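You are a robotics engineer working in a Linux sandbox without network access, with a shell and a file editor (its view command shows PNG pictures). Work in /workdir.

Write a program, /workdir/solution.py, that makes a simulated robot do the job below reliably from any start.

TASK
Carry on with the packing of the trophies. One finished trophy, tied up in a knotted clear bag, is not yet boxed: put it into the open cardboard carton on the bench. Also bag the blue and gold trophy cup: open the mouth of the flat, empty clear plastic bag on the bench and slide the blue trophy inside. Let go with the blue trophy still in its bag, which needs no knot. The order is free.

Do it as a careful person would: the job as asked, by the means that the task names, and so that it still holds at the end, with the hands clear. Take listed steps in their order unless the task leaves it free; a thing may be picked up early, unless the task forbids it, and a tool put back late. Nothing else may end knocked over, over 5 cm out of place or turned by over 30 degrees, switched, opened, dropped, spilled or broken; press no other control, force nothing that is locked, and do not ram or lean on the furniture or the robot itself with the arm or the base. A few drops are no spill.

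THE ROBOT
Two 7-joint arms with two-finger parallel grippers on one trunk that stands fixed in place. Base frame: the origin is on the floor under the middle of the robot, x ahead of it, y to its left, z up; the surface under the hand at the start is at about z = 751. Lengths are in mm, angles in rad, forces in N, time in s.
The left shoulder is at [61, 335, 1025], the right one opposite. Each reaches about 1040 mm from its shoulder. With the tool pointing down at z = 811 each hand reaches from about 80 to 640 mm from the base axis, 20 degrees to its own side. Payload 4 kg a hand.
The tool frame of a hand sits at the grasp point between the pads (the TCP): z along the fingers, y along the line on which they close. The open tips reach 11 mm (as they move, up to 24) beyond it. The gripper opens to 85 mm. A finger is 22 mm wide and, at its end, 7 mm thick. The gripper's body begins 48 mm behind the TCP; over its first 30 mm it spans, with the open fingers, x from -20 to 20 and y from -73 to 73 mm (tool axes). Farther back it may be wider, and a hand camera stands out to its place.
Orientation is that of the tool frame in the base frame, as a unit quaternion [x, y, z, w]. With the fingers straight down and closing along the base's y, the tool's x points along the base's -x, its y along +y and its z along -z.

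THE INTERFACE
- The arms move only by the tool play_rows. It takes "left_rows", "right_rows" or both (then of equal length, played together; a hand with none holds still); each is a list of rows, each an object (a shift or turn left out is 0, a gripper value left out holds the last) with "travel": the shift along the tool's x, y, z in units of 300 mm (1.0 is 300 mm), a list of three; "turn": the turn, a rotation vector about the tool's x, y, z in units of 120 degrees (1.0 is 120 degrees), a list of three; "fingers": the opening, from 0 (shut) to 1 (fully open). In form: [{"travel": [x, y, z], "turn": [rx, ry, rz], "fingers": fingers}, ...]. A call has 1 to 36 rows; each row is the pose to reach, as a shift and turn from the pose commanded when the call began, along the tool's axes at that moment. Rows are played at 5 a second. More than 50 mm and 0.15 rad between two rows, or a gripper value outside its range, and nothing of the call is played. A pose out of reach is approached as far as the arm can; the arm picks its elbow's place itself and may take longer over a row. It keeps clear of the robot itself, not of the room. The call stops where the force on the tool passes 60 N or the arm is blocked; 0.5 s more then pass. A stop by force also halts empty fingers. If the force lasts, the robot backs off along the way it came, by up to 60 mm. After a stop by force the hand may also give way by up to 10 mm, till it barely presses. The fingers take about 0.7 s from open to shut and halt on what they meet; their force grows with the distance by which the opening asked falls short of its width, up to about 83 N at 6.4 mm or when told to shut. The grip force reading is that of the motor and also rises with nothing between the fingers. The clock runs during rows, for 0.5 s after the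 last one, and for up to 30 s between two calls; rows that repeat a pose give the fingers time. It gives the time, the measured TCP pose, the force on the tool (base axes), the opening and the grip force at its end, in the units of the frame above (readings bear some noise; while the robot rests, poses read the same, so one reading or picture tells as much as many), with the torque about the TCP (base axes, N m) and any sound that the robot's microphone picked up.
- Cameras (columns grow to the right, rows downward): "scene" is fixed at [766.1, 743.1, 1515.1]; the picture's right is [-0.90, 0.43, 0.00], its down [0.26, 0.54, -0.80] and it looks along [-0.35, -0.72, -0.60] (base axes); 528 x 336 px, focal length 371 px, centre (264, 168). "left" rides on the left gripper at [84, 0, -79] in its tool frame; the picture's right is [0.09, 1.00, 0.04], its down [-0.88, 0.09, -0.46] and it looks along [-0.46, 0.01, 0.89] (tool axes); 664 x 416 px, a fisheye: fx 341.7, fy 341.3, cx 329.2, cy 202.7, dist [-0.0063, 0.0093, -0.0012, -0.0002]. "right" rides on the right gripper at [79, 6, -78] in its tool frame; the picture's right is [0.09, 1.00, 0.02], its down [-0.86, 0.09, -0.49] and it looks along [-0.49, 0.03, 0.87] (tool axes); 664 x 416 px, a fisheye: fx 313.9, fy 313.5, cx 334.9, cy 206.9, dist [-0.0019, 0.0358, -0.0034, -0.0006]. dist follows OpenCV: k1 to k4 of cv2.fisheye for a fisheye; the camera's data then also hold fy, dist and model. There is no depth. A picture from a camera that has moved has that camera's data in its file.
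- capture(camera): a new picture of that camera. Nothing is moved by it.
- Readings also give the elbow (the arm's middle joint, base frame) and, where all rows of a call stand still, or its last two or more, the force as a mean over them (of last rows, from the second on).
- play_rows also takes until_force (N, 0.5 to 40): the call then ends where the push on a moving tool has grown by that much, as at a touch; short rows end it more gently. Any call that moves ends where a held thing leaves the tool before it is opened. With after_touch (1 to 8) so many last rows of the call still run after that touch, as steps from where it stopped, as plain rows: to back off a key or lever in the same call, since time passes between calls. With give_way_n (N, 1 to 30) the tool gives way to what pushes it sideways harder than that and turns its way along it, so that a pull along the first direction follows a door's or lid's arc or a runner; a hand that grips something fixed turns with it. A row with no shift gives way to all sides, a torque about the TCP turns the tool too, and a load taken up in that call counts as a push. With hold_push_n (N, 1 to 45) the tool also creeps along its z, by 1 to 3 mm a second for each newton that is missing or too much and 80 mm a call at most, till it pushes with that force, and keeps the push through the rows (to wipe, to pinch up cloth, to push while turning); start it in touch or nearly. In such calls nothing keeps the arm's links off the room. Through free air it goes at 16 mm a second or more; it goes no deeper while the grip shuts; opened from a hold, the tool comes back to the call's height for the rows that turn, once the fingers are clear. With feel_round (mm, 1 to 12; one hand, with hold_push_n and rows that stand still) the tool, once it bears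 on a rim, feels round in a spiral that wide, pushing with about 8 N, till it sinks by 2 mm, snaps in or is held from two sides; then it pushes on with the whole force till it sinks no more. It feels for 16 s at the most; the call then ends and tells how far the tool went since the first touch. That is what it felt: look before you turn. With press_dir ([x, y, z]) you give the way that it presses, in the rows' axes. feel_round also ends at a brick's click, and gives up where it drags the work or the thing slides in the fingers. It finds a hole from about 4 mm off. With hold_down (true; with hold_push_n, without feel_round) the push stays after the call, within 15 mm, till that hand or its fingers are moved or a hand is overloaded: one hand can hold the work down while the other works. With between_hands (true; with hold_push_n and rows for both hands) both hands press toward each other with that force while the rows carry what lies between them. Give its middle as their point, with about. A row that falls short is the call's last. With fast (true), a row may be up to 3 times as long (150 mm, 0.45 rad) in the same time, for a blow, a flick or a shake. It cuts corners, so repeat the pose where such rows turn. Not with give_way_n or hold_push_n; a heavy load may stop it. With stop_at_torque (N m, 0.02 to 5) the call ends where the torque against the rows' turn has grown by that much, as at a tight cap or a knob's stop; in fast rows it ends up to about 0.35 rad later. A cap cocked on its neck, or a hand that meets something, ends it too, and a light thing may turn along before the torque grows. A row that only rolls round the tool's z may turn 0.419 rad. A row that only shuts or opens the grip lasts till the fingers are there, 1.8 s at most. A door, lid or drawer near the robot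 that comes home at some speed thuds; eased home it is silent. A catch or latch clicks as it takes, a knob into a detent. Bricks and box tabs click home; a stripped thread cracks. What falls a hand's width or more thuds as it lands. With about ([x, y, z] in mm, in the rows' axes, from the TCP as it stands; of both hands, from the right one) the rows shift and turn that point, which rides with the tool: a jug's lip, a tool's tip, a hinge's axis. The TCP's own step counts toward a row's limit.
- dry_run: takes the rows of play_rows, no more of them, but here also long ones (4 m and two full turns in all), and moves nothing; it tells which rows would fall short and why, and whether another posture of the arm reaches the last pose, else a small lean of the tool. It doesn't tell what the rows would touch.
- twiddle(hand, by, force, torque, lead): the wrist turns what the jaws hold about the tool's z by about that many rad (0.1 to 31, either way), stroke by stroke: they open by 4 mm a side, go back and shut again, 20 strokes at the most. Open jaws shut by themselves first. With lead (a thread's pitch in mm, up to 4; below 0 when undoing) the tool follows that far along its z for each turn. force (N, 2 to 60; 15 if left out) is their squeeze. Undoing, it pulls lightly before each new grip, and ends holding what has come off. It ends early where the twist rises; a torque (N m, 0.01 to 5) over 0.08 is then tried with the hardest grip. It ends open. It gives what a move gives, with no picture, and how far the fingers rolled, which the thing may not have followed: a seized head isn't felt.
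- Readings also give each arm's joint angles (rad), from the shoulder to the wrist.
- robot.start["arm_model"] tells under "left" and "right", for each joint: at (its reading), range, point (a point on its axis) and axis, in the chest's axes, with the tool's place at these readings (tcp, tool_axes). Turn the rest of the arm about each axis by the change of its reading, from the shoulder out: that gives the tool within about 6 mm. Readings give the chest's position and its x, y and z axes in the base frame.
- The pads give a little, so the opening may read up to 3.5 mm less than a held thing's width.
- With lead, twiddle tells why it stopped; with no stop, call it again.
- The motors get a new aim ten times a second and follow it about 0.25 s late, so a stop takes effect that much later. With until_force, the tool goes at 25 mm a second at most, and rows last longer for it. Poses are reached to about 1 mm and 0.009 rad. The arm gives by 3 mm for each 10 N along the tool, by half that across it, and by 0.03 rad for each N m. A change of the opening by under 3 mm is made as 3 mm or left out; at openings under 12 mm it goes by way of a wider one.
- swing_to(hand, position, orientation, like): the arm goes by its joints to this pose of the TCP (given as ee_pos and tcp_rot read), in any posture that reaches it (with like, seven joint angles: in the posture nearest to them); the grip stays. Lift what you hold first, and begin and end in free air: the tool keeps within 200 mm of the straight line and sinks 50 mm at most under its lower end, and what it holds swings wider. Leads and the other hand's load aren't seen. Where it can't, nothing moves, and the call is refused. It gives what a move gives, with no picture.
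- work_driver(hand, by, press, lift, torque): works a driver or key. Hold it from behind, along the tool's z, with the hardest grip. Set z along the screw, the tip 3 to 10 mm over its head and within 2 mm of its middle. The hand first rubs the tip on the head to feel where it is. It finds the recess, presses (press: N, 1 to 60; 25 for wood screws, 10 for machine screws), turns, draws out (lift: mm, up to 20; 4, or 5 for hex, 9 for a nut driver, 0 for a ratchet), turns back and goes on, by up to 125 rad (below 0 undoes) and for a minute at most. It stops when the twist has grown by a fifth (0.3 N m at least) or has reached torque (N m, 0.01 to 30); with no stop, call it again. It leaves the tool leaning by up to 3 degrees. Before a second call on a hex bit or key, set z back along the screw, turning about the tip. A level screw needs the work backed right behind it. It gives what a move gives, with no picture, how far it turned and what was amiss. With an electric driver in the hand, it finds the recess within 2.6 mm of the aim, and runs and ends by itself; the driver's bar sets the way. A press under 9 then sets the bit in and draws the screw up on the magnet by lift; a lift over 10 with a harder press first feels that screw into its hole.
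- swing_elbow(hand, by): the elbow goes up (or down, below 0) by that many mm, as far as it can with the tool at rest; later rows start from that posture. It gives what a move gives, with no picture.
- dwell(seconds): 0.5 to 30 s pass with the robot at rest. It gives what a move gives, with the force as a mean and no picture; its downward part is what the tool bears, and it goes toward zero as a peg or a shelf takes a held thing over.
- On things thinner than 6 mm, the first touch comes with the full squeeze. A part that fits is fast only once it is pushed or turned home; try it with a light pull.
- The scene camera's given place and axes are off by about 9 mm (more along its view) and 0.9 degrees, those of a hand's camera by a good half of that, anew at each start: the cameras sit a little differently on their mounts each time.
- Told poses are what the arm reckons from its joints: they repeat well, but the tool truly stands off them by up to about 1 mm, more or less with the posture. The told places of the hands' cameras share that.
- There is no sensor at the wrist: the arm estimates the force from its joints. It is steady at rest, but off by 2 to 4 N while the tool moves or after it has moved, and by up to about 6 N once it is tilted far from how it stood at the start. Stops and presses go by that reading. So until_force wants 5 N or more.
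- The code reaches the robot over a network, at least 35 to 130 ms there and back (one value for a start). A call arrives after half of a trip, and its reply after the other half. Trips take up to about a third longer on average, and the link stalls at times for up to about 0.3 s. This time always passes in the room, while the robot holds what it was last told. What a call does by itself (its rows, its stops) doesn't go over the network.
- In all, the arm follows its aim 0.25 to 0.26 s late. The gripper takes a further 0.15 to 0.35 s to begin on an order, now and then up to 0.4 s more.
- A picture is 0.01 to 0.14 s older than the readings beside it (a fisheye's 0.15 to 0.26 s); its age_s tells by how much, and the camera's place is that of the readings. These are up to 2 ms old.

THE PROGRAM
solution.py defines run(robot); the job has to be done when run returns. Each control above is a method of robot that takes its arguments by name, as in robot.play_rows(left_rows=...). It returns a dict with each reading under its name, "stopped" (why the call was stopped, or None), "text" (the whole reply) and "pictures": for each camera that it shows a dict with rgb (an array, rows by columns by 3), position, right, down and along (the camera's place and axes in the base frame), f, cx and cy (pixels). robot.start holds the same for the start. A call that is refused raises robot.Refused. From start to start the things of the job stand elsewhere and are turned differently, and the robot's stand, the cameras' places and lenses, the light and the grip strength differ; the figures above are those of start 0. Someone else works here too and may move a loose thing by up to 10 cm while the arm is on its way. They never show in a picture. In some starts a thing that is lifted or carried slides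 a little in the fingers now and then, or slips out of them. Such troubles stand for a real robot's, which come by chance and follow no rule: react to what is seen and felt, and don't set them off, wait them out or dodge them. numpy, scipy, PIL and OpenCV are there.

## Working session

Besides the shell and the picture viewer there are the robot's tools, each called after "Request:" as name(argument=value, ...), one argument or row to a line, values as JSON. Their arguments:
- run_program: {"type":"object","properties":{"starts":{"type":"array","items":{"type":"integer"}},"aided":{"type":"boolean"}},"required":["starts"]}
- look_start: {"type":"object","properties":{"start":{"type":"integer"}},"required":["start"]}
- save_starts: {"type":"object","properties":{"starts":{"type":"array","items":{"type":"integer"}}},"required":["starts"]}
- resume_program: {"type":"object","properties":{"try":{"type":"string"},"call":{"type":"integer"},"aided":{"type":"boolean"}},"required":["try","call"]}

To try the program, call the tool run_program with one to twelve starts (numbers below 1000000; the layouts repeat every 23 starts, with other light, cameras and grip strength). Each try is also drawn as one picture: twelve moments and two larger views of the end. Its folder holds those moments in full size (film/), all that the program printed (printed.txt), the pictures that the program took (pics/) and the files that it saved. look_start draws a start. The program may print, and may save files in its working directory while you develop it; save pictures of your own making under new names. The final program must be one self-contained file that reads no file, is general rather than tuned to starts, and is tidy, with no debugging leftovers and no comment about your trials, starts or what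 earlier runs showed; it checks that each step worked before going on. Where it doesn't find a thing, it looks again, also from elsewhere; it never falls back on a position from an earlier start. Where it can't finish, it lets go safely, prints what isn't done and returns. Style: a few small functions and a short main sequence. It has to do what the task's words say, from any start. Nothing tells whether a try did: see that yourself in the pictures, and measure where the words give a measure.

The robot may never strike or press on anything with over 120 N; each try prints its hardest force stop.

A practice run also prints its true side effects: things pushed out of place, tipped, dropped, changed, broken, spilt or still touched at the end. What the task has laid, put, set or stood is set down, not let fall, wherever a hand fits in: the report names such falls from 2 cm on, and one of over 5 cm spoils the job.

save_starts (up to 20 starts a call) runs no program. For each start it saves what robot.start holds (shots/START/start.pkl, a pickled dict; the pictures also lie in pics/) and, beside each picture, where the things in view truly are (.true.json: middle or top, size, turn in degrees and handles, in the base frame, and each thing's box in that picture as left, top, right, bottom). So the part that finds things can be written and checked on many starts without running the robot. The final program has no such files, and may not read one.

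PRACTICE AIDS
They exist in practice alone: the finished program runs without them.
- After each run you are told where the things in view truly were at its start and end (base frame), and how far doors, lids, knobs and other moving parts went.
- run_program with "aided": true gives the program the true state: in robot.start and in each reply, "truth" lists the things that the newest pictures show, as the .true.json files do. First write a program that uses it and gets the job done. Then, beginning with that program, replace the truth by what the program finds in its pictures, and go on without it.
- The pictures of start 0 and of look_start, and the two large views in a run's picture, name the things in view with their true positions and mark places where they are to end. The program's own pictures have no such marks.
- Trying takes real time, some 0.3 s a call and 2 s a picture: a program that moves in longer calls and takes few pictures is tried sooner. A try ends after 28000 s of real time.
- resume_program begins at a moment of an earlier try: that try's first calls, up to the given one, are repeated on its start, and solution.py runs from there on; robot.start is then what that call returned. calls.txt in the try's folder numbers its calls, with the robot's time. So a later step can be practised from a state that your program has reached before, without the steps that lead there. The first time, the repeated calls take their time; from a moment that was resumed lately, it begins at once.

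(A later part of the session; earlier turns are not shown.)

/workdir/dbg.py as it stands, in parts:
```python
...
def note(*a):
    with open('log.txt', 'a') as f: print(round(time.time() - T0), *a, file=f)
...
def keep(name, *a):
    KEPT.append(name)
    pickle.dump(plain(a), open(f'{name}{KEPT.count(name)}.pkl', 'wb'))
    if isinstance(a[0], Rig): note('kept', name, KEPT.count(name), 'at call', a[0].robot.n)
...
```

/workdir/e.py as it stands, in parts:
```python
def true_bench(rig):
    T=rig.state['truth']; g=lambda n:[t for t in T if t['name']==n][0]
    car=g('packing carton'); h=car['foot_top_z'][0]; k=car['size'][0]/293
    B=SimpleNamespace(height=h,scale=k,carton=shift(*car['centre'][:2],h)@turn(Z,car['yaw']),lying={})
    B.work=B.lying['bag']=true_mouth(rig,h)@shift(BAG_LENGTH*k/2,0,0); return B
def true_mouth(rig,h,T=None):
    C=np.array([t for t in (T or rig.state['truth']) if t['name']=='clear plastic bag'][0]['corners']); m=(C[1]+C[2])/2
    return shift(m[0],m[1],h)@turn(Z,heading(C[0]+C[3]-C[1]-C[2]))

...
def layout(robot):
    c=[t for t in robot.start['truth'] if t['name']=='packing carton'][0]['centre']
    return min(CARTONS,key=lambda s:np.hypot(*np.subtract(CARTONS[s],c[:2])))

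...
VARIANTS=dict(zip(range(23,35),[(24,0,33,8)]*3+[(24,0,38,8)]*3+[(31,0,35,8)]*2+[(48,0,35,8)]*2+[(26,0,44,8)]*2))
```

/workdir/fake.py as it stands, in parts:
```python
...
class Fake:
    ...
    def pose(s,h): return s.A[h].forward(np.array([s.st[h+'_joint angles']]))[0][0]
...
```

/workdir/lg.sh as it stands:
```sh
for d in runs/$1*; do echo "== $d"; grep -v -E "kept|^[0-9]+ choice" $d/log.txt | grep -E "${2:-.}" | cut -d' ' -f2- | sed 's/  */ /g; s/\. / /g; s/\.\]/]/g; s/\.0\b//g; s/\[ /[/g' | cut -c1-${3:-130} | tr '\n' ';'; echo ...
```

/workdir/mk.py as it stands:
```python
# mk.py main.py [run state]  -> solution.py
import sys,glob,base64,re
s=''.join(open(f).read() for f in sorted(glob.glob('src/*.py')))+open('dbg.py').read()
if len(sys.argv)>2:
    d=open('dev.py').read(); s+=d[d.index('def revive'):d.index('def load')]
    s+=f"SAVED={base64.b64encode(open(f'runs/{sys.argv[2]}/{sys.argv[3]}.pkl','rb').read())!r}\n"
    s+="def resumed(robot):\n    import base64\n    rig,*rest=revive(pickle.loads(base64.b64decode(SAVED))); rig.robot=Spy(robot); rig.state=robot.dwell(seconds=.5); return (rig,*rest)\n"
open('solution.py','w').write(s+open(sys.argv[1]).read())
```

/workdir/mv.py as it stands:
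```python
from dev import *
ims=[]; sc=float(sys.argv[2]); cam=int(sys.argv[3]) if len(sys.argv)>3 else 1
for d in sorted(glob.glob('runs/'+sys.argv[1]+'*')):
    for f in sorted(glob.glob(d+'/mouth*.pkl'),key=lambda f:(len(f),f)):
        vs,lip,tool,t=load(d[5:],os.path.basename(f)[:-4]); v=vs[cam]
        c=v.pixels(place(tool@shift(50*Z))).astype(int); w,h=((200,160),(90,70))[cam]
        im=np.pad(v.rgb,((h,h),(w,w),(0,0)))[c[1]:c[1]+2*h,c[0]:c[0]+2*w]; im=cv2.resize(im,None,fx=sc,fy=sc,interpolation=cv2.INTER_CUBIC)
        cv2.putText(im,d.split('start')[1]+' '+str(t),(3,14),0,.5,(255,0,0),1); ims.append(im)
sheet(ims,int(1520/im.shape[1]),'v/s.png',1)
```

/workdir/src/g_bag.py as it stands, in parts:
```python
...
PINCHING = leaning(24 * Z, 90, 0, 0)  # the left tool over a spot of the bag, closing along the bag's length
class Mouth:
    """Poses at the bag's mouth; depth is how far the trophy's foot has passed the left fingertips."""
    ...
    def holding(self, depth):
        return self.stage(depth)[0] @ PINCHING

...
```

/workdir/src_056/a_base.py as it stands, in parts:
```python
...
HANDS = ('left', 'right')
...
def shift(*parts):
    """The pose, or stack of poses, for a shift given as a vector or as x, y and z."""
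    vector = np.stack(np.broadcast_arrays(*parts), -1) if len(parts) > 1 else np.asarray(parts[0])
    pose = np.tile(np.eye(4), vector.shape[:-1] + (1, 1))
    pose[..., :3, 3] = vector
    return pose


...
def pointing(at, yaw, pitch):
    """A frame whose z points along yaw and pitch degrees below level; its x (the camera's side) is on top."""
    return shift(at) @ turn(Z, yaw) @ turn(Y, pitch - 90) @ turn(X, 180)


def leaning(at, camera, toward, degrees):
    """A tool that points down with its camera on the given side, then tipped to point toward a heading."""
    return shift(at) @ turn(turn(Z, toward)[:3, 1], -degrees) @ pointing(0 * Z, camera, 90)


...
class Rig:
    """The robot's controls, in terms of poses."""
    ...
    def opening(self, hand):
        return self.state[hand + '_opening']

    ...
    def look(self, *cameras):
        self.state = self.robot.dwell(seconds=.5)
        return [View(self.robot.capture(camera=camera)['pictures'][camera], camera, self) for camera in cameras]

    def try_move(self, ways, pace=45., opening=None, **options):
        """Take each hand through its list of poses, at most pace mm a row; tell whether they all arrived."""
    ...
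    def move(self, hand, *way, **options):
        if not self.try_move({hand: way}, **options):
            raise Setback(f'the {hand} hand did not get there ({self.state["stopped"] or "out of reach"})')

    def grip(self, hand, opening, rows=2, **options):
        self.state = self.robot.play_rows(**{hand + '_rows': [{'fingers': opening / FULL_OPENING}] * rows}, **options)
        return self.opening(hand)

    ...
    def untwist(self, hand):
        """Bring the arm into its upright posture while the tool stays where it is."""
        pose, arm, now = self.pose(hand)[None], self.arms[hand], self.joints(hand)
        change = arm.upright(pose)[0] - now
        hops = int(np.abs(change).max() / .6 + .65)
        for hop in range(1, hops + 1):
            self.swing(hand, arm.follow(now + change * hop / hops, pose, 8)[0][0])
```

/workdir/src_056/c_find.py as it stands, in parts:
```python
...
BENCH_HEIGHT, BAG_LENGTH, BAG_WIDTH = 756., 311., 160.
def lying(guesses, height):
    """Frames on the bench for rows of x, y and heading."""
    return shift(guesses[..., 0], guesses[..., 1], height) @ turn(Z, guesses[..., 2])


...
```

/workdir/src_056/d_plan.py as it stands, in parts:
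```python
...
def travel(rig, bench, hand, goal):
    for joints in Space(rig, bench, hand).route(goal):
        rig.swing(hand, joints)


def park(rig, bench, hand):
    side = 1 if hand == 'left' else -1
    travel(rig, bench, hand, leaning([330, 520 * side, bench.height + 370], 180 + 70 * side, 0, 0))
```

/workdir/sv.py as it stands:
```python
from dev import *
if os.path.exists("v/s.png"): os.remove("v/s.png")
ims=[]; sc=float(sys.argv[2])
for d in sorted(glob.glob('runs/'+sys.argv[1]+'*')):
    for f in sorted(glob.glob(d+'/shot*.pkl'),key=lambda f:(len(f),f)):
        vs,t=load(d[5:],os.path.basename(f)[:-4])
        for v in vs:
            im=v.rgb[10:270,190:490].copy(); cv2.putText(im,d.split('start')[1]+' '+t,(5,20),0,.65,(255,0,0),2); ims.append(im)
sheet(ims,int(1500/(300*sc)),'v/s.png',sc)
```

Request:
run_program(
  starts=[23,24,25,26,27,28,29,30,31,32,33,34],
  aided=true,
)

```text
start 23: the program ran to its end; ended at 59 s after 29 calls; force stops 0; side effects: bag is still touched; stock cup lies mostly off the cloth; picture: runs/062_start23/film.png
truly, at the start (base frame, mm): knotted trophy pack middle [364.0, 293.0, 775.0], turned -1.0 degrees; packing carton middle [704.0, -302.0, 822.0], turned -83.0 degrees; trophy cup middle [398.0, -217.0, 783.0], turned 86.0 degrees; clear plastic bag middle [660.0, 24.0, 753.0]; packing carton near flap middle [512.0, -327.0, 944.0], turned to 140.3 degrees (shut 0.0, open 140.0); packing carton left flap middle [680.0, -119.0, 953.0], turned to 125.1 degrees (shut 0.0, open 125.0); trophy cup middle [585.0, 314.0, 783.0], turned -104.0 degrees; trophy lid middle [626.0, -193.0, 794.0], turned -68.0 degrees; bagged trophy middle [640.0, -308.0, 788.0]; trophy cup middle [641.0,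 -311.0, 790.0], turned -68.0 degrees; packing carton right flap middle [724.0, -462.0, 963.0], turned to 104.0 degrees (shut 0.0, open 110.0)
truly, at the end (base frame, mm): knotted trophy pack middle [364.0, 293.0, 775.0], turned -1.0 degrees; packing carton middle [704.0, -302.0, 822.0], turned -83.0 degrees; trophy cup middle [398.0, -217.0, 783.0], turned 86.0 degrees; clear plastic bag middle [642.0, 27.0, 779.0]; packing carton left flap middle [680.0, -119.0, 953.0], turned to 125.1 degrees (shut 0.0, open 125.0); trophy cup middle [585.0, 314.0, 783.0], turned -104.0 degrees; packing carton near flap middle [512.0, -327.0, 944.0], turned to 140.3 degrees (shut 0.0, open 140.0); trophy cup middle [833.0, 188.0, 792.0], turned 157.0 degrees; bagged trophy middle [640.0, -308.0, 788.0]; trophy cup middle [641.0, -311.0, 790.0], turned -68.0 degrees; bagged trophy middle [767.0, -292.0, 788.0]; weighing tray middle [922.0, -42.0, 771.0], turned -4.0 degrees; trophy cup middle [768.0, -294.0, 790.0], turned -78.0 degrees; shallow crate middle [845.0, 305.0, 803.0], turned -4.0 degrees
truly, parts that move: packing carton near flap turns from 0 (shut) to 140 (open) degrees: 140.3 at the start, 140.3 to 140.3 on the way, 140.3 at the end; packing carton left flap turns from 0 (shut) to 125 (open) degrees: 125.1 at the start, 125.1 to 125.1 on the way, 125.1 at the end; packing carton right flap turns from 0 (shut) to 110 (open) degrees: 104 at the start, 104 to 104 on the way, 104 at the end

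start 24: the program ran to its end; ended at 54 s after 25 calls; force stops 0; side effects: bag is still touched; stock cup lies mostly off the cloth; picture: runs/062_start24/film.png
truly, at the start (base frame, mm): knotted trophy pack middle [386.0, 374.0, 891.0], turned 9.0 degrees; packing carton middle [770.0, -505.0, 945.0], turned -13.0 degrees; trophy cup middle [406.0, -204.0, 901.0], turned 90.0 degrees; clear plastic bag middle [725.0, 93.0, 867.0]; packing carton left flap middle [566.0, -457.0, 1093.0], turned to 125.1 degrees (shut 0.0, open 125.0)
truly, at the end (base frame, mm): knotted trophy pack middle [386.0, 374.0, 891.0], turned 9.0 degrees; packing carton middle [770.0, -505.0, 945.0], turned -13.0 degrees; trophy cup middle [406.0, -204.0, 901.0], turned 90.0 degrees; clear plastic bag middle [696.0, 80.0, 892.0]; trophy cup middle [614.0, 414.0, 901.0], turned -99.0 degrees; trophy cup middle [906.0, 293.0, 910.0], turned 161.0 degrees
truly, parts that move: packing carton left flap turns from 0 (shut) to 125 (open) degrees: 125.1 at the start, 125.1 to 125.1 on the way, 125.1 at the end; packing carton rear flap turns from 0 (shut) to 110 (open) degrees: 96 at the start, 96 to 96 on the way, 96 at the end

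start 25: the program ran to its end; ended at 52 s after 25 calls; force stops 0; side effects: bag is still touched; stock cup lies mostly off the cloth; picture: runs/062_start25/film.png
truly, at the start (base frame, mm): knotted trophy pack middle [374.0, 357.0, 882.0], turned 19.0 degrees; packing carton middle [749.0, -303.0, 936.0], turned -8.0 degrees; trophy cup middle [407.0, -204.0, 892.0], turned 72.0 degrees; clear plastic bag middle [714.0, 97.0, 858.0]; packing carton left flap middle [543.0, -273.0, 1082.0], turned to 125.1 degrees (shut 0.0, open 125.0); packing carton rear flap middle [773.0, -140.0, 1101.0], turned to 96.0 degrees (shut 0.0, open 110.0)
truly, at the end (base frame, mm): knotted trophy pack middle [374.0, 357.0, 882.0], turned 19.0 degrees; packing carton middle [749.0, -303.0, 936.0], turned -8.0 degrees; trophy cup middle [407.0, -204.0, 892.0], turned 72.0 degrees; clear plastic bag middle [690.0, 97.0, 877.0]; packing carton left flap middle [543.0, -273.0, 1082.0], turned to 125.1 degrees (shut 0.0, open 125.0); packing carton rear flap middle [773.0, -140.0, 1101.0], turned to 96.0 degrees (shut 0.0, open 110.0); trophy cup middle [597.0, 412.0, 892.0], turned -79.0 degrees; bagged trophy middle [757.0, -231.0, 897.0]; trophy cup middle [888.0, 297.0, 901.0], turned -160.0 degrees
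truly, parts that move: packing carton left flap turns from 0 (shut) to 125 (open) degrees: 125.1 at the start, 125.1 to 125.1 on the way, 125.1 at the end; packing carton rear flap turns from 0 (shut) to 110 (open) degrees: 96 at the start, 96 to 96 on the way, 96 at the end

start 26: the program ran to its end; ended at 50 s after 25 calls; force stops 0; side effects: bag is still touched; stock cup lies mostly off the cloth; picture: runs/062_start26/film.png
truly, at the start (base frame, mm): knotted trophy pack middle [405.0, 348.0, 875.0], turned -3.0 degrees; packing carton middle [713.0, -434.0, 928.0], turned 91.0 degrees; trophy cup middle [382.0, -222.0, 884.0], turned 67.0 degrees; clear plastic bag middle [712.0, 46.0, 851.0]; packing carton rear flap middle [550.0, -437.0, 1091.0], turned to 96.0 degrees (shut 0.0, open 110.0); packing carton right flap middle [710.0, -254.0, 1085.0], turned to 104.0 degrees (shut 0.0, open 110.0)
truly, at the end (base frame, mm): knotted trophy pack middle [405.0, 348.0, 875.0], turned -3.0 degrees; packing carton middle [713.0, -434.0, 928.0], turned 91.0 degrees; trophy cup middle [382.0, -222.0, 884.0], turned 67.0 degrees; clear plastic bag middle [686.0, 41.0, 879.0]; trophy cup middle [627.0, 369.0, 884.0], turned -85.0 degrees; packing carton right flap middle [710.0, -254.0, 1085.0], turned to 104.0 degrees (shut 0.0, open 110.0); trophy cup middle [903.0, 230.0, 893.0], turned 157.0 degrees; packing carton rear flap middle [550.0, -437.0, 1091.0], turned to 96.0 degrees (shut 0.0, open 110.0)
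truly, parts that move: packing carton rear flap turns from 0 (shut) to 110 (open) degrees: 96 at the start, 96 to 96 on the way, 96 at the end; packing carton right flap turns from 0 (shut) to 110 (open) degrees: 104 at the start, 104 to 104 on the way, 104 at the end

start 27: the program ran to its end; ended at 51 s after 25 calls; force stops 0; side effects: bag is still touched; stock cup lies mostly off the cloth; picture: runs/062_start27/film.png
truly, at the start (base frame, mm): knotted trophy pack middle [561.0, 432.0, 859.0], turned -3.0 degrees; packing carton middle [931.0, -489.0, 911.0], turned -113.0 degrees; trophy cup middle [509.0, -110.0, 869.0], turned 66.0 degrees; clear plastic bag middle [839.0, 147.0, 836.0]
truly, at the end (base frame, mm): knotted trophy pack middle [561.0, 432.0, 859.0], turned -3.0 degrees; packing carton middle [931.0, -489.0, 911.0], turned -113.0 degrees; trophy cup middle [509.0, -110.0, 869.0], turned 66.0 degrees; clear plastic bag middle [814.0, 144.0, 862.0]; trophy cup middle [760.0, 465.0, 869.0], turned -105.0 degrees; trophy cup middle [1030.0, 324.0, 878.0], turned 156.0 degrees; weighing tray middle [1124.0, 71.0, 855.0], turned -5.0 degrees
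truly, parts that move: packing carton near flap turns from 0 (shut) to 140 (open) degrees: 140.2 at the start, 140.2 to 140.2 on the way, 140.2 at the end

start 28: the program ran to its end; ended at 56 s after 27 calls; force stops 0; side effects: bag is still touched; stock cup lies mostly off the cloth; picture: runs/062_start28/film.png
truly, at the start (base frame, mm): knotted trophy pack middle [397.0, 268.0, 851.0], turned 13.0 degrees; packing carton middle [691.0, -401.0, 903.0], turned -5.0 degrees; trophy cup middle [355.0, -271.0, 860.0], turned 64.0 degrees; clear plastic bag middle [693.0, -21.0, 827.0]; packing carton left flap middle [488.0, -384.0, 1046.0], turned to 125.1 degrees (shut 0.0, open 125.0); packing carton rear flap middle [705.0, -240.0, 1065.0], turned to 96.0 degrees (shut 0.0, open 110.0); bagged trophy middle [695.0, -330.0, 865.0]; trophy cup middle [697.0, -331.0, 867.0], turned -4.0 degrees
truly, at the end (base frame, mm): knotted trophy pack middle [397.0, 268.0, 851.0], turned 13.0 degrees; packing carton middle [691.0, -401.0, 903.0], turned -5.0 degrees; trophy cup middle [355.0, -271.0, 860.0], turned 64.0 degrees; clear plastic bag middle [667.0, -17.0, 854.0]; packing carton rear flap middle [705.0, -240.0, 1065.0], turned to 96.0 degrees (shut 0.0, open 110.0); packing carton left flap middle [488.0, -384.0, 1046.0], turned to 125.1 degrees (shut 0.0, open 125.0); trophy cup middle [624.0, 300.0, 860.0], turned -87.0 degrees; bagged trophy middle [695.0, -330.0, 865.0]; trophy cup middle [890.0, 151.0, 869.0], turned 154.0 degrees; weighing tray middle [976.0, -118.0, 846.0], turned -7.0 degrees
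truly, parts that move: packing carton left flap turns from 0 (shut) to 125 (open) degrees: 125.1 at the start, 125.1 to 125.1 on the way, 125.1 at the end; packing carton rear flap turns from 0 (shut) to 110 (open) degrees: 96 at the start, 96 to 96 on the way, 96 at the end

start 29: the program ran to its end; ended at 61 s after 28 calls; force stops 0; side effects: bag is still touched; stock cup lies mostly off the cloth; picture: runs/062_start29/film.png
truly, at the start (base frame, mm): knotted trophy pack middle [393.0, 397.0, 855.0], turned 5.0 degrees; packing carton middle [859.0, -574.0, 907.0], turned -41.0 degrees; trophy cup middle [400.0, -184.0, 864.0], turned 89.0 degrees; clear plastic bag middle [714.0, 103.0, 831.0]
truly, at the end (base frame, mm): knotted trophy pack middle [393.0, 397.0, 855.0], turned 5.0 degrees; packing carton middle [859.0, -574.0, 907.0], turned -41.0 degrees; trophy cup middle [400.0, -184.0, 864.0], turned 89.0 degrees; clear plastic bag middle [686.0, 98.0, 852.0]; trophy cup middle [610.0, 418.0, 864.0], turned -81.0 degrees; trophy cup middle [893.0, 294.0, 873.0], turned -162.0 degrees; weighing tray middle [1009.0, 48.0, 851.0], turned -1.0 degrees
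truly, parts that move: packing carton left flap turns from 0 (shut) to 125 (open) degrees: 125.1 at the start, 125.1 to 125.1 on the way, 125.1 at the end

start 30: the program ran to its end; ended at 58 s after 28 calls; force stops 0; side effects: bag is still touched; stock cup lies mostly off the cloth; picture: runs/062_start30/film.png
truly, at the start (base frame, mm): knotted trophy pack middle [313.0, 289.0, 880.0], turned 22.0 degrees; packing carton middle [579.0, -646.0, 934.0], turned -88.0 degrees; trophy cup middle [321.0, -282.0, 890.0], turned 87.0 degrees; clear plastic bag middle [650.0, 2.0, 856.0]; packing carton left flap middle [572.0, -436.0, 1082.0], turned to 125.1 degrees (shut 0.0, open 125.0); packing carton near flap middle [359.0, -653.0, 1072.0], turned to 140.3 degrees (shut 0.0, open 140.0); trophy lid middle [502.0, -514.0, 902.0], turned -75.0 degrees
truly, at the end (base frame, mm): knotted trophy pack middle [313.0, 289.0, 880.0], turned 22.0 degrees; packing carton middle [579.0, -646.0, 934.0], turned -88.0 degrees; trophy cup middle [321.0, -282.0, 890.0], turned 87.0 degrees; clear plastic bag middle [620.0, -7.0, 879.0]; trophy cup middle [554.0, 328.0, 890.0], turned -83.0 degrees; trophy cup middle [840.0, 195.0, 899.0], turned 158.0 degrees; packing carton left flap middle [572.0, -436.0, 1082.0], turned to 125.1 degrees (shut 0.0, open 125.0)
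truly, parts that move: packing carton left flap turns from 0 (shut) to 125 (open) degrees: 125.1 at the start, 125.1 to 125.1 on the way, 125.1 at the end; packing carton near flap turns from 0 (shut) to 140 (open) degrees: 140.3 at the start, 140.3 to 140.3 on the way, 140.3 at the end

start 31: the program ran to its end; ended at 50 s after 25 calls; force stops 0; side effects: bag was pushed out of place; bag is still touched; stock cup lies mostly off the cloth; picture: runs/062_start31/film.png
truly, at the start (base frame, mm): knotted trophy pack middle [377.0, 340.0, 874.0], turned 19.0 degrees; packing carton middle [744.0, -274.0, 927.0], turned -174.0 degrees; trophy cup middle [420.0, -230.0, 884.0], turned 92.0 degrees; clear plastic bag middle [724.0, 78.0, 850.0]; packing carton right flap middle [563.0, -293.0, 1087.0], turned to 104.0 degrees (shut 0.0, open 110.0); packing carton near flap middle [721.0, -57.0, 1065.0], turned to 140.0 degrees (shut 0.0, open 140.0)
truly, at the end (base frame, mm): knotted trophy pack middle [377.0, 340.0, 874.0], turned 19.0 degrees; packing carton middle [744.0, -274.0, 927.0], turned -174.0 degrees; trophy cup middle [420.0, -230.0, 884.0], turned 92.0 degrees; clear plastic bag middle [679.0, 71.0, 886.0]; packing carton near flap middle [721.0, -57.0, 1065.0], turned to 140.0 degrees (shut 0.0, open 140.0); packing carton right flap middle [563.0, -293.0, 1087.0], turned to 104.0 degrees (shut 0.0, open 110.0); bagged trophy middle [739.0, -202.0, 889.0]; trophy cup middle [603.0, 393.0, 884.0], turned -78.0 degrees; trophy cup middle [897.0, 284.0, 893.0], turned 163.0 degrees
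truly, parts that move: packing carton right flap turns from 0 (shut) to 110 (open) degrees: 104 at the start, 104 to 104 on the way, 104 at the end; packing carton near flap turns from 0 (shut) to 140 (open) degrees: 140 at the start, 140 to 140 on the way, 140 at the end; packing carton rear flap turns from 0 (shut) to 110 (open) degrees: 96 at the start, 96 to 96 on the way, 96 at the end

start 32: the program ran to its end; ended at 56 s after 28 calls; force stops 0; side effects: bag is still touched; stock cup lies mostly off the cloth; picture: runs/062_start32/film.png
truly, at the start (base frame, mm): knotted trophy pack middle [384.0, 313.0, 773.0], turned -1.0 degrees; packing carton middle [686.0, -466.0, 820.0], turned 133.0 degrees; trophy cup middle [405.0, -194.0, 781.0], turned 108.0 degrees; clear plastic bag middle [653.0, 60.0, 751.0]; packing carton right flap middle [577.0, -349.0, 960.0], turned to 104.0 degrees (shut 0.0, open 110.0); packing carton rear flap middle [580.0, -566.0, 965.0], turned to 96.0 degrees (shut 0.0, open 110.0)
truly, at the end (base frame, mm): knotted trophy pack middle [384.0, 313.0, 773.0], turned -1.0 degrees; packing carton middle [686.0, -466.0, 820.0], turned 133.0 degrees; trophy cup middle [405.0, -194.0, 781.0], turned 108.0 degrees; clear plastic bag middle [614.0, 51.0, 781.0]; trophy cup middle [563.0, 343.0, 781.0], turned -82.0 degrees; trophy cup middle [815.0, 231.0, 789.0], turned 160.0 degrees; packing carton right flap middle [577.0, -349.0, 960.0], turned to 104.0 degrees (shut 0.0, open 110.0); weighing tray middle [916.0, 8.0, 767.0], turned -1.0 degrees; shallow crate middle [821.0, 347.0, 801.0], turned -1.0 degrees
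truly, parts that move: packing carton right flap turns from 0 (shut) to 110 (open) degrees: 104 at the start, 104 to 104 on the way, 104 at the end; packing carton rear flap turns from 0 (shut) to 110 (open) degrees: 96 at the start, 96 to 96 on the way, 96 at the end; packing carton near flap turns from 0 (shut) to 140 (open) degrees: 140.3 at the start, 140.3 to 140.3 on the way, 140.3 at the end

start 33: the program ran to its end; ended at 51 s after 25 calls; force stops 0; side effects: bag is still touched; stock cup lies mostly off the cloth; picture: runs/062_start33/film.png
truly, at the start (base frame, mm): knotted trophy pack middle [391.0, 399.0, 892.0], turned 19.0 degrees; packing carton middle [850.0, -436.0, 946.0], turned 43.0 degrees; trophy cup middle [427.0, -174.0, 902.0], turned 92.0 degrees; clear plastic bag middle [732.0, 134.0, 868.0]; packing carton rear flap middle [737.0, -314.0, 1112.0], turned to 96.0 degrees (shut 0.0, open 110.0)
truly, at the end (base frame, mm): knotted trophy pack middle [391.0, 399.0, 892.0], turned 19.0 degrees; packing carton middle [850.0, -436.0, 946.0], turned 43.0 degrees; trophy cup middle [427.0, -174.0, 902.0], turned 92.0 degrees; clear plastic bag middle [698.0, 132.0, 897.0]; trophy cup middle [609.0, 451.0, 902.0], turned -97.0 degrees; trophy cup middle [905.0, 341.0, 911.0], turned 163.0 degrees
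truly, parts that move: packing carton rear flap turns from 0 (shut) to 110 (open) degrees: 96 at the start, 96 to 96 on the way, 96 at the end

start 34: the program ran to its end; ended at 51 s after 25 calls; force stops 0; side effects: bag is still touched; stock cup lies mostly off the cloth; picture: runs/062_start34/film.png
truly, at the start (base frame, mm): knotted trophy pack middle [339.0, 346.0, 844.0], turned 6.0 degrees; packing carton middle [738.0, -484.0, 896.0], turned 83.0 degrees; trophy cup middle [370.0, -187.0, 853.0], turned 72.0 degrees; clear plastic bag middle [669.0, 106.0, 821.0]; packing carton rear flap middle [578.0, -465.0, 1057.0], turned to 96.0 degrees (shut 0.0, open 110.0)
truly, at the end (base frame, mm): knotted trophy pack middle [339.0, 346.0, 844.0], turned 6.0 degrees; packing carton middle [738.0, -484.0, 896.0], turned 83.0 degrees; trophy cup middle [370.0, -187.0, 853.0], turned 72.0 degrees; clear plastic bag middle [638.0, 110.0, 847.0]; trophy cup middle [554.0, 414.0, 853.0], turned -98.0 degrees; trophy cup middle [839.0, 304.0, 862.0], turned 162.0 degrees; weighing tray middle [962.0, 63.0, 839.0], turned 1.0 degrees
truly, parts that move: packing carton rear flap turns from 0 (shut) to 110 (open) degrees: 96 at the start, 96 to 96 on the way, 96 at the end; packing carton right flap turns from 0 (shut) to 110 (open) degrees: 104 at the start, 104 to 104 on the way, 104 at the end
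```

```bash
cd /workdir; bash lg.sh 062 | grep -v ==; python mv.py 062 1.35
```

```text
(24, 0, 33, 8) 33.1 z24.6f9 1.3 z25.2f8 1.3 1.3 64;
(24, 0, 33, 8) 38 z23.5f7 1.2 z24.9f9 1.2 1.2 8;
(24, 0, 33, 8) 37.2 z24.2f9 1.1 z25.2f8 0.8 0.8 8;
(24, 0, 38, 8) 42 z23.3f8 1.2 z25.0f8 1.2 1.2 96;
(24, 0, 38, 8) 42 z22.9f8 1.6 z24.7f8 1.6 1.6 7;
(24, 0, 38, 8) 42.4 z23.5f8 1.6 z25.3f8 1.6 1.6 44;
(31, 0, 35, 8) 39.3 z23.7f8 1.2 z25.2f8 1.2 1.2 2;
(31, 0, 35, 8) 40.3 z22.8f9 1.3 z24.6f9 1.3 1.3 25;
(48, 0, 35, 8) 40 z24.2f8 1.1 z25.5f7 1.1 1.1 97;
(48, 0, 35, 8) 35.2 z24.4f8 1.5 z25.6f7 1.5 1.5 38;
(26, 0, 44, 8) 50.8 z22.6f8 1.4 z26.0f8 1.4 1.4 26;
(26, 0, 44, 8) 48.7 z22.6f6 1.2 z25.5f9 1.2 1.2 92;
```

View /workdir/v/s.png

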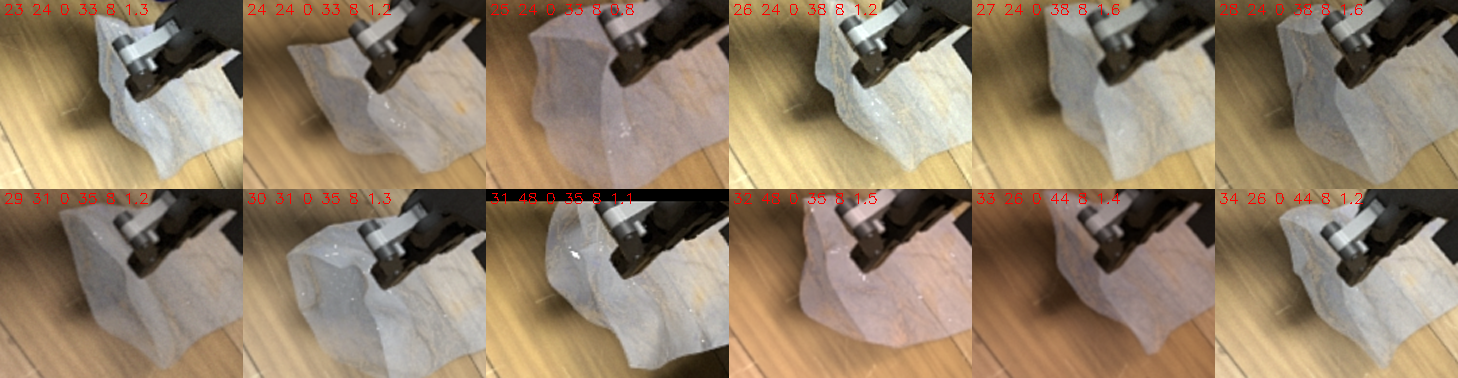

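```bash
cd /workdir && grep -n -A32 "^def pinch" src_053/g_bag.py | grep -v -E "note|keep" | cut -c1-150 | head -40; grep -n "PINCHING *=\|def pinching" -A2 src_053/g_bag.py | head; grep -n -i -B1 -A12 "def hand_over\|def handover\|def take_lip" src_056/g_bag.py | cut -c1-150 | head -30
```

```text
90:def pinch(rig, bench, spot, spread):
91-    """Press the left fingertips on the film and draw them together; tell whether they caught it."""
92-    tool = spot @ leaning(0 * Z, 185, 0, 0)
93-    rig.move('left', shift(50 * Z) @ tool, pace=30, opening=spread)
94-    rig.move('left', shift(27 * Z) @ tool)
95-    bench.pinched = True
96-    rig.grip('left', spread, 4, hold_push_n=8)
97-    rig.grip('left', 15, hold_push_n=8)
98-    rig.move('left', shift(3 * Z) @ rig.pose('left'))
99-    rig.grip('left', 0)
100-    rig.trails['left'] = [shift(32 * Z) @ tool]
101-    o = rig.opening('left')  # DEBUG
102-    rig.try_move({'left': [shift(55 * Z) @ tool]}, pace=12)
104-    return rig.opening('left') > EMPTY
105-
106-
107-def film_before_fingers(rig, drops, sides):
108-    """The share of some points before the left fingertips, so far down and aside, at which film is seen."""
109-    view, = rig.look('left')
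110-    points = apply(rig.pose('left'), every([10], sides, np.add(drops, 24)))
112-    return np.mean(view.at(blur(view.film, 2), points) > .17)
113-
114-
115-def open_mouth(rig, bench):
116-    """Pinch up the edge of the upper sheet and lift it; narrow pinches come first, as they make no pleat."""
117-    for inset, spread in (18, 24), (0, 26), (3, 30), (6, 36), (6, 42), (6, 28), (6, 34):
118-        if pinch(rig, bench, look_at_mouth(rig, bench) @ shift(inset * X), spread):
119-            mouth = Mouth(bench)
120-            lifted = rig.try_move({'left': [mouth.holding(mouth.DEPTHS[0])]}, pace=12)
121-            if lifted and film_before_fingers(rig, range(30, 90, 10), (-10, 0, 10)) > .9 and rig.opening('left') > EMPTY:
122-                return mouth
136-
137:def hand_over(rig, bench, mouth):
138-    """Pass the lip to the left hand, which holds it flat, as a pleat would narrow the mouth."""
139-    aside, before, grip = mouth.taking()
140-    travel(rig, bench, 'left', aside)
141-    rig.move('left', before, pace=30, opening=50)
142-    keep('feed', rig.look(*HANDS), rig.pose('left'), rig.pose('right'))
143-    rig.move('left', grip, pace=12)
144-    keep('feed', rig.look(*HANDS), rig.pose('left'), rig.pose('right'))
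145-    if rig.grip('left', 0) <= EMPTY:
146-        raise Setback('the left hand missed the lip of the bag')
147-    rig.trails['left'] = [shift(-90 * bench.scale * Z) @ mouth.holding(0)]
148-    release(rig, 'right', shift(-15, -15, 35) @ rig.pose('right'))
149-    rig.move('right', pinching(mouth.lip @ shift(-80, -50, 135), 25), opening=60)
```

```bash
cd /workdir && cat > e38.py <<'EOF'

def run(robot):
    rig=Rig(robot); B=true_bench(rig); k=B.scale; M=true_mouth(rig,B.height)@shift(-8*k,2,0); B.lying['bag']=M@shift(BAG_LENGTH*k/2*X)
    spread,shut,lift,drop=V=VARIANTS[layout(robot)]
    rig.try_move({h:[leaning([360,220*s,1130+B.height-750],180,0,0)] for h,s in zip(HANDS,(1,-1))},opening=85.)
    for h in HANDS: rig.untwist(h)
    park(rig,B,'left'); travel(rig,B,'right',M@pointing([-95,-35,65],10,15)); rig.try_move({'right':[M@pointing([-125,-45,42],14,8)]})
    travel(rig,B,'left',M@leaning([20,15,165],10,0,0))
    def shot(t): keep('shot',rig.look('right'),f'{t} {rig.opening("left")}'); note(t,rig.robot.n)
    def at(x,z,c): return M@leaning([x,0,z+24],c,0,0)
    rig.move('left',at(9,26,0),pace=30,opening=spread); rig.move('left',at(9,3,0))
    rig.grip('left',spread,4,hold_push_n=8); rig.grip('left',15,3,hold_push_n=8)
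    rig.move('left',shift(3*Z)@rig.pose('left')); rig.grip('left',shut)
    if lift: rig.try_move({'left':[at(9,30,0),at(9+lift**2/250,lift,0)]},pace=12)
    shot('pleat')
    if lift: rig.try_move({'left':[at(9+drop**2/250,drop,0)]},pace=12)
    rig.grip('left',50); rig.try_move({'left':[at(14,95,0)]},pace=20); rig.try_move({'left':[at(14,95,90)]}); shot('free')
    keep('flat',rig.look('left'),M)
    rig.try_move({'left':[at(14,6,90)]},pace=20); shot('down')
    rig.grip('left',0)
    rig.try_move({'left':[at(14,30,90),at(45,85*k,90)]},pace=12); shot('up')
EOF
sed -i 's/rgb\[10:270,190:490\]/rgb[35:275,195:495]/' sv.py
cat > x37.sh <<'EOF'
(cat exp.py $1; echo "VARIANTS=dict(zip($2,$3))") > e.py; python mk.py e.py
EOF
bash x37.sh e38.py "(24,27,29,33)" "[(42,0,85,45),(60,0,40,40),(80,15,0,0),(42,0,100,70)]"; python fake.py 24 27 29 33
```

```text
24 ok [ 0.6  0.7  0.3  1.1 -0.2  1.4 -1.9] [ 1.4  1.   0.   2.3 -1.1 -1.5 -0.1]
27 ok [ 0.3  1.   0.3  0.6 -0.2  1.6 -1.7] [ 1.2  1.1  0.   1.8 -1.1 -1.3  0.2]
29 ok [ 0.6  0.7  0.3  1.2 -0.2  1.3 -1.8] [ 1.4  1.1  0.   2.2 -1.2 -1.5 -0.2]
33 ok [ 0.5  0.7  0.3  1.1 -0.2  1.4 -1.8] [ 1.4  1.   0.   2.2 -1.1 -1.5 -0.1]
```

Request:
run_program(
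  starts=[24,27,29,33],
  aided=true,
)

```text
start 24: the program ran to its end; ended at 76 s after 39 calls; force stops 0; side effects: bag was pushed out of place; bag is still touched; stock cup lies mostly off the cloth; picture: runs/063_start24/film.png
truly, at the start (base frame, mm): knotted trophy pack middle [386.0, 374.0, 891.0], turned 9.0 degrees; packing carton middle [770.0, -505.0, 945.0], turned -13.0 degrees; trophy cup middle [406.0, -204.0, 901.0], turned 90.0 degrees; clear plastic bag middle [725.0, 93.0, 867.0]; packing carton left flap middle [566.0, -457.0, 1093.0], turned to 125.1 degrees (shut 0.0, open 125.0)
truly, at the end (base frame, mm): knotted trophy pack middle [386.0, 374.0, 891.0], turned 9.0 degrees; packing carton middle [770.0, -505.0, 945.0], turned -13.0 degrees; trophy cup middle [406.0, -204.0, 901.0], turned 90.0 degrees; clear plastic bag middle [691.0, 36.0, 892.0]; trophy cup middle [614.0, 414.0, 901.0], turned -99.0 degrees; trophy cup middle [906.0, 293.0, 910.0], turned 161.0 degrees
truly, parts that move: packing carton left flap turns from 0 (shut) to 125 (open) degrees: 125.1 at the start, 125.1 to 125.1 on the way, 125.1 at the end

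start 27: the program ran to its end; ended at 58 s after 38 calls; force stops 0; side effects: bag is still touched; stock cup lies mostly off the cloth; picture: runs/063_start27/film.png
truly, at the start (base frame, mm): knotted trophy pack middle [561.0, 432.0, 859.0], turned -3.0 degrees; packing carton middle [931.0, -489.0, 911.0], turned -113.0 degrees; trophy cup middle [509.0, -110.0, 869.0], turned 66.0 degrees; clear plastic bag middle [839.0, 147.0, 836.0]
truly, at the end (base frame, mm): knotted trophy pack middle [561.0, 432.0, 859.0], turned -3.0 degrees; packing carton middle [931.0, -489.0, 911.0], turned -113.0 degrees; trophy cup middle [509.0, -110.0, 869.0], turned 66.0 degrees; clear plastic bag middle [836.0, 160.0, 858.0]; trophy cup middle [760.0, 465.0, 869.0], turned -105.0 degrees; trophy cup middle [1030.0, 324.0, 878.0], turned 156.0 degrees; weighing tray middle [1124.0, 71.0, 855.0], turned -5.0 degrees

start 29: the program ran to its end; ended at 69 s after 41 calls; force stops 0; side effects: bag is still touched; stock cup lies mostly off the cloth; picture: runs/063_start29/film.png
truly, at the start (base frame, mm): knotted trophy pack middle [393.0, 397.0, 855.0], turned 5.0 degrees; packing carton middle [859.0, -574.0, 907.0], turned -41.0 degrees; trophy cup middle [400.0, -184.0, 864.0], turned 89.0 degrees; clear plastic bag middle [714.0, 103.0, 831.0]
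truly, at the end (base frame, mm): knotted trophy pack middle [393.0, 397.0, 855.0], turned 5.0 degrees; packing carton middle [859.0, -574.0, 907.0], turned -41.0 degrees; trophy cup middle [400.0, -184.0, 864.0], turned 89.0 degrees; clear plastic bag middle [691.0, 117.0, 861.0]; trophy cup middle [610.0, 418.0, 864.0], turned -81.0 degrees; trophy cup middle [893.0, 294.0, 873.0], turned -161.0 degrees; weighing tray middle [1009.0, 48.0, 851.0], turned -1.0 degrees
truly, parts that move: packing carton left flap turns from 0 (shut) to 125 (open) degrees: 125.1 at the start, 125.1 to 125.1 on the way, 125.1 at the end

start 33: the program ran to its end; ended at 64 s after 38 calls; force stops 0; side effects: stock cup lies mostly off the cloth; picture: runs/063_start33/film.png
truly, at the start (base frame, mm): knotted trophy pack middle [391.0, 399.0, 892.0], turned 19.0 degrees; packing carton middle [850.0, -436.0, 946.0], turned 43.0 degrees; trophy cup middle [427.0, -174.0, 902.0], turned 92.0 degrees; clear plastic bag middle [732.0, 134.0, 868.0]; packing carton rear flap middle [737.0, -314.0, 1112.0], turned to 96.0 degrees (shut 0.0, open 110.0)
truly, at the end (base frame, mm): knotted trophy pack middle [391.0, 399.0, 892.0], turned 19.0 degrees; packing carton middle [850.0, -436.0, 946.0], turned 43.0 degrees; trophy cup middle [427.0, -174.0, 902.0], turned 92.0 degrees; clear plastic bag middle [733.0, 109.0, 871.0]; trophy cup middle [609.0, 451.0, 902.0], turned -97.0 degrees; trophy cup middle [905.0, 341.0, 911.0], turned 163.0 degrees
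truly, parts that move: packing carton rear flap turns from 0 (shut) to 110 (open) degrees: 96 at the start, 96 to 96 on the way, 96 at the end
```

```bash
cd /workdir && bash lg.sh 063 | grep -v ==; python sv.py 063 1.1
```

```text
pleat 24;free 30;down 35;up 39;
pleat 23;free 29;down 34;up 38;
pleat 27;free 32;down 37;up 41;
pleat 23;free 29;down 34;up 38;
```

View /workdir/v/s.png

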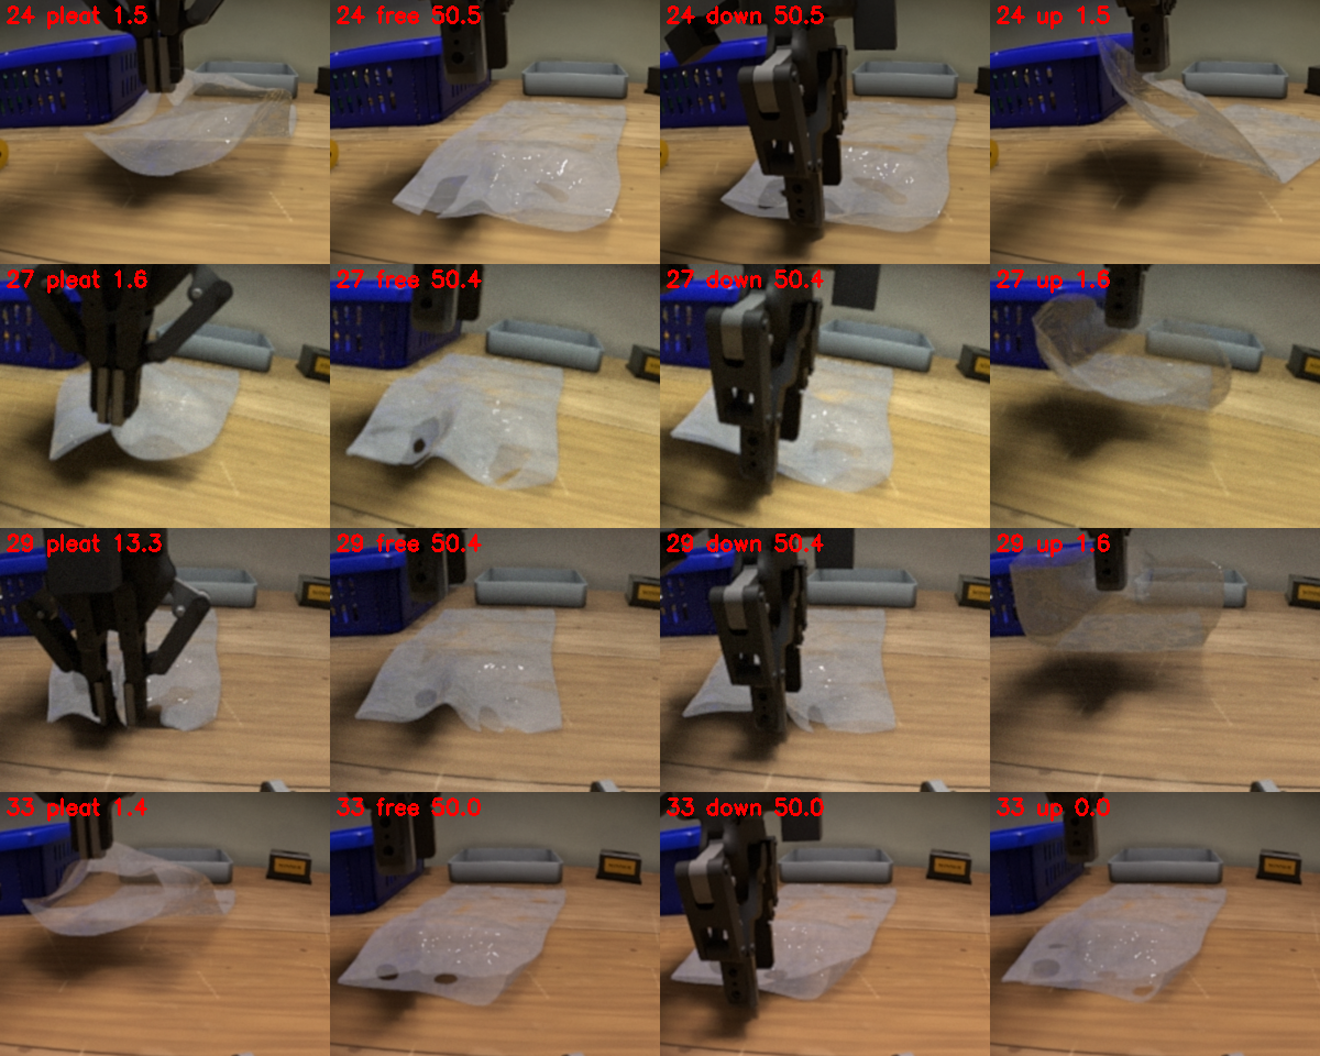

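```bash
cd /workdir && cat > e39.py <<'EOF'

def low_prelude(robot,cam=90):
    rig=Rig(robot); B=true_bench(rig); k=B.scale; M=true_mouth(rig,B.height)@shift(-8*k,2,0); B.lying['bag']=M@shift(BAG_LENGTH*k/2*X)
    rig.try_move({h:[leaning([360,220*s,1130+B.height-750],180,0,0)] for h,s in zip(HANDS,(1,-1))},opening=85.)
    for h in HANDS: rig.untwist(h)
    park(rig,B,'left'); travel(rig,B,'right',M@pointing([-95,-35,65],10,15)); rig.try_move({'right':[M@pointing([-125,-45,42],14,8)]})
    travel(rig,B,'left',M@leaning([20,15,165],cam,0,0)); return rig,B,k,M
def run(robot):
    rig,B,k,M=low_prelude(robot); inset,spread,half,up=V=VARIANTS[layout(robot)]
    tool=M@shift(inset*k*X)@PINCHING
    rig.move('left', shift(26 * Z) @ tool, pace=30, opening=spread*k); rig.move('left', shift(3 * Z) @ tool)
    rig.grip('left',spread*k,4,hold_push_n=8); note('pressed',rig.robot.n); o=rig.grip('left',half,3,hold_push_n=8)
    keep('mouth',rig.look('left'),M,rig.pose('left')@shift(-35*Z),'half')
    rig.move('left',shift(up*Z)@rig.pose('left'))
    keep('mouth',rig.look('left'),M,rig.pose('left')@shift(-35*Z),'up')
    rig.grip('left',0)
    rig.try_move({'left':[shift(30*Z)@tool,Mouth(B).holding(-75)]},pace=12)
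    keep('shot',rig.look('right'),' '.join(map(str,[*V,rig.opening("left")]))); note(V,o)
EOF
bash x37.sh e39.py "(24,27,29,33,34,37)" "[(26,36,22,5),(26,36,14,5),(26,36,14,11),(28,42,24,5),(28,42,16,9),(26,36,7,9)]"; sed -i 's/((200,160),(90,70))/((70,55),(90,70))/' mv.py
```

```text
(no output)
```

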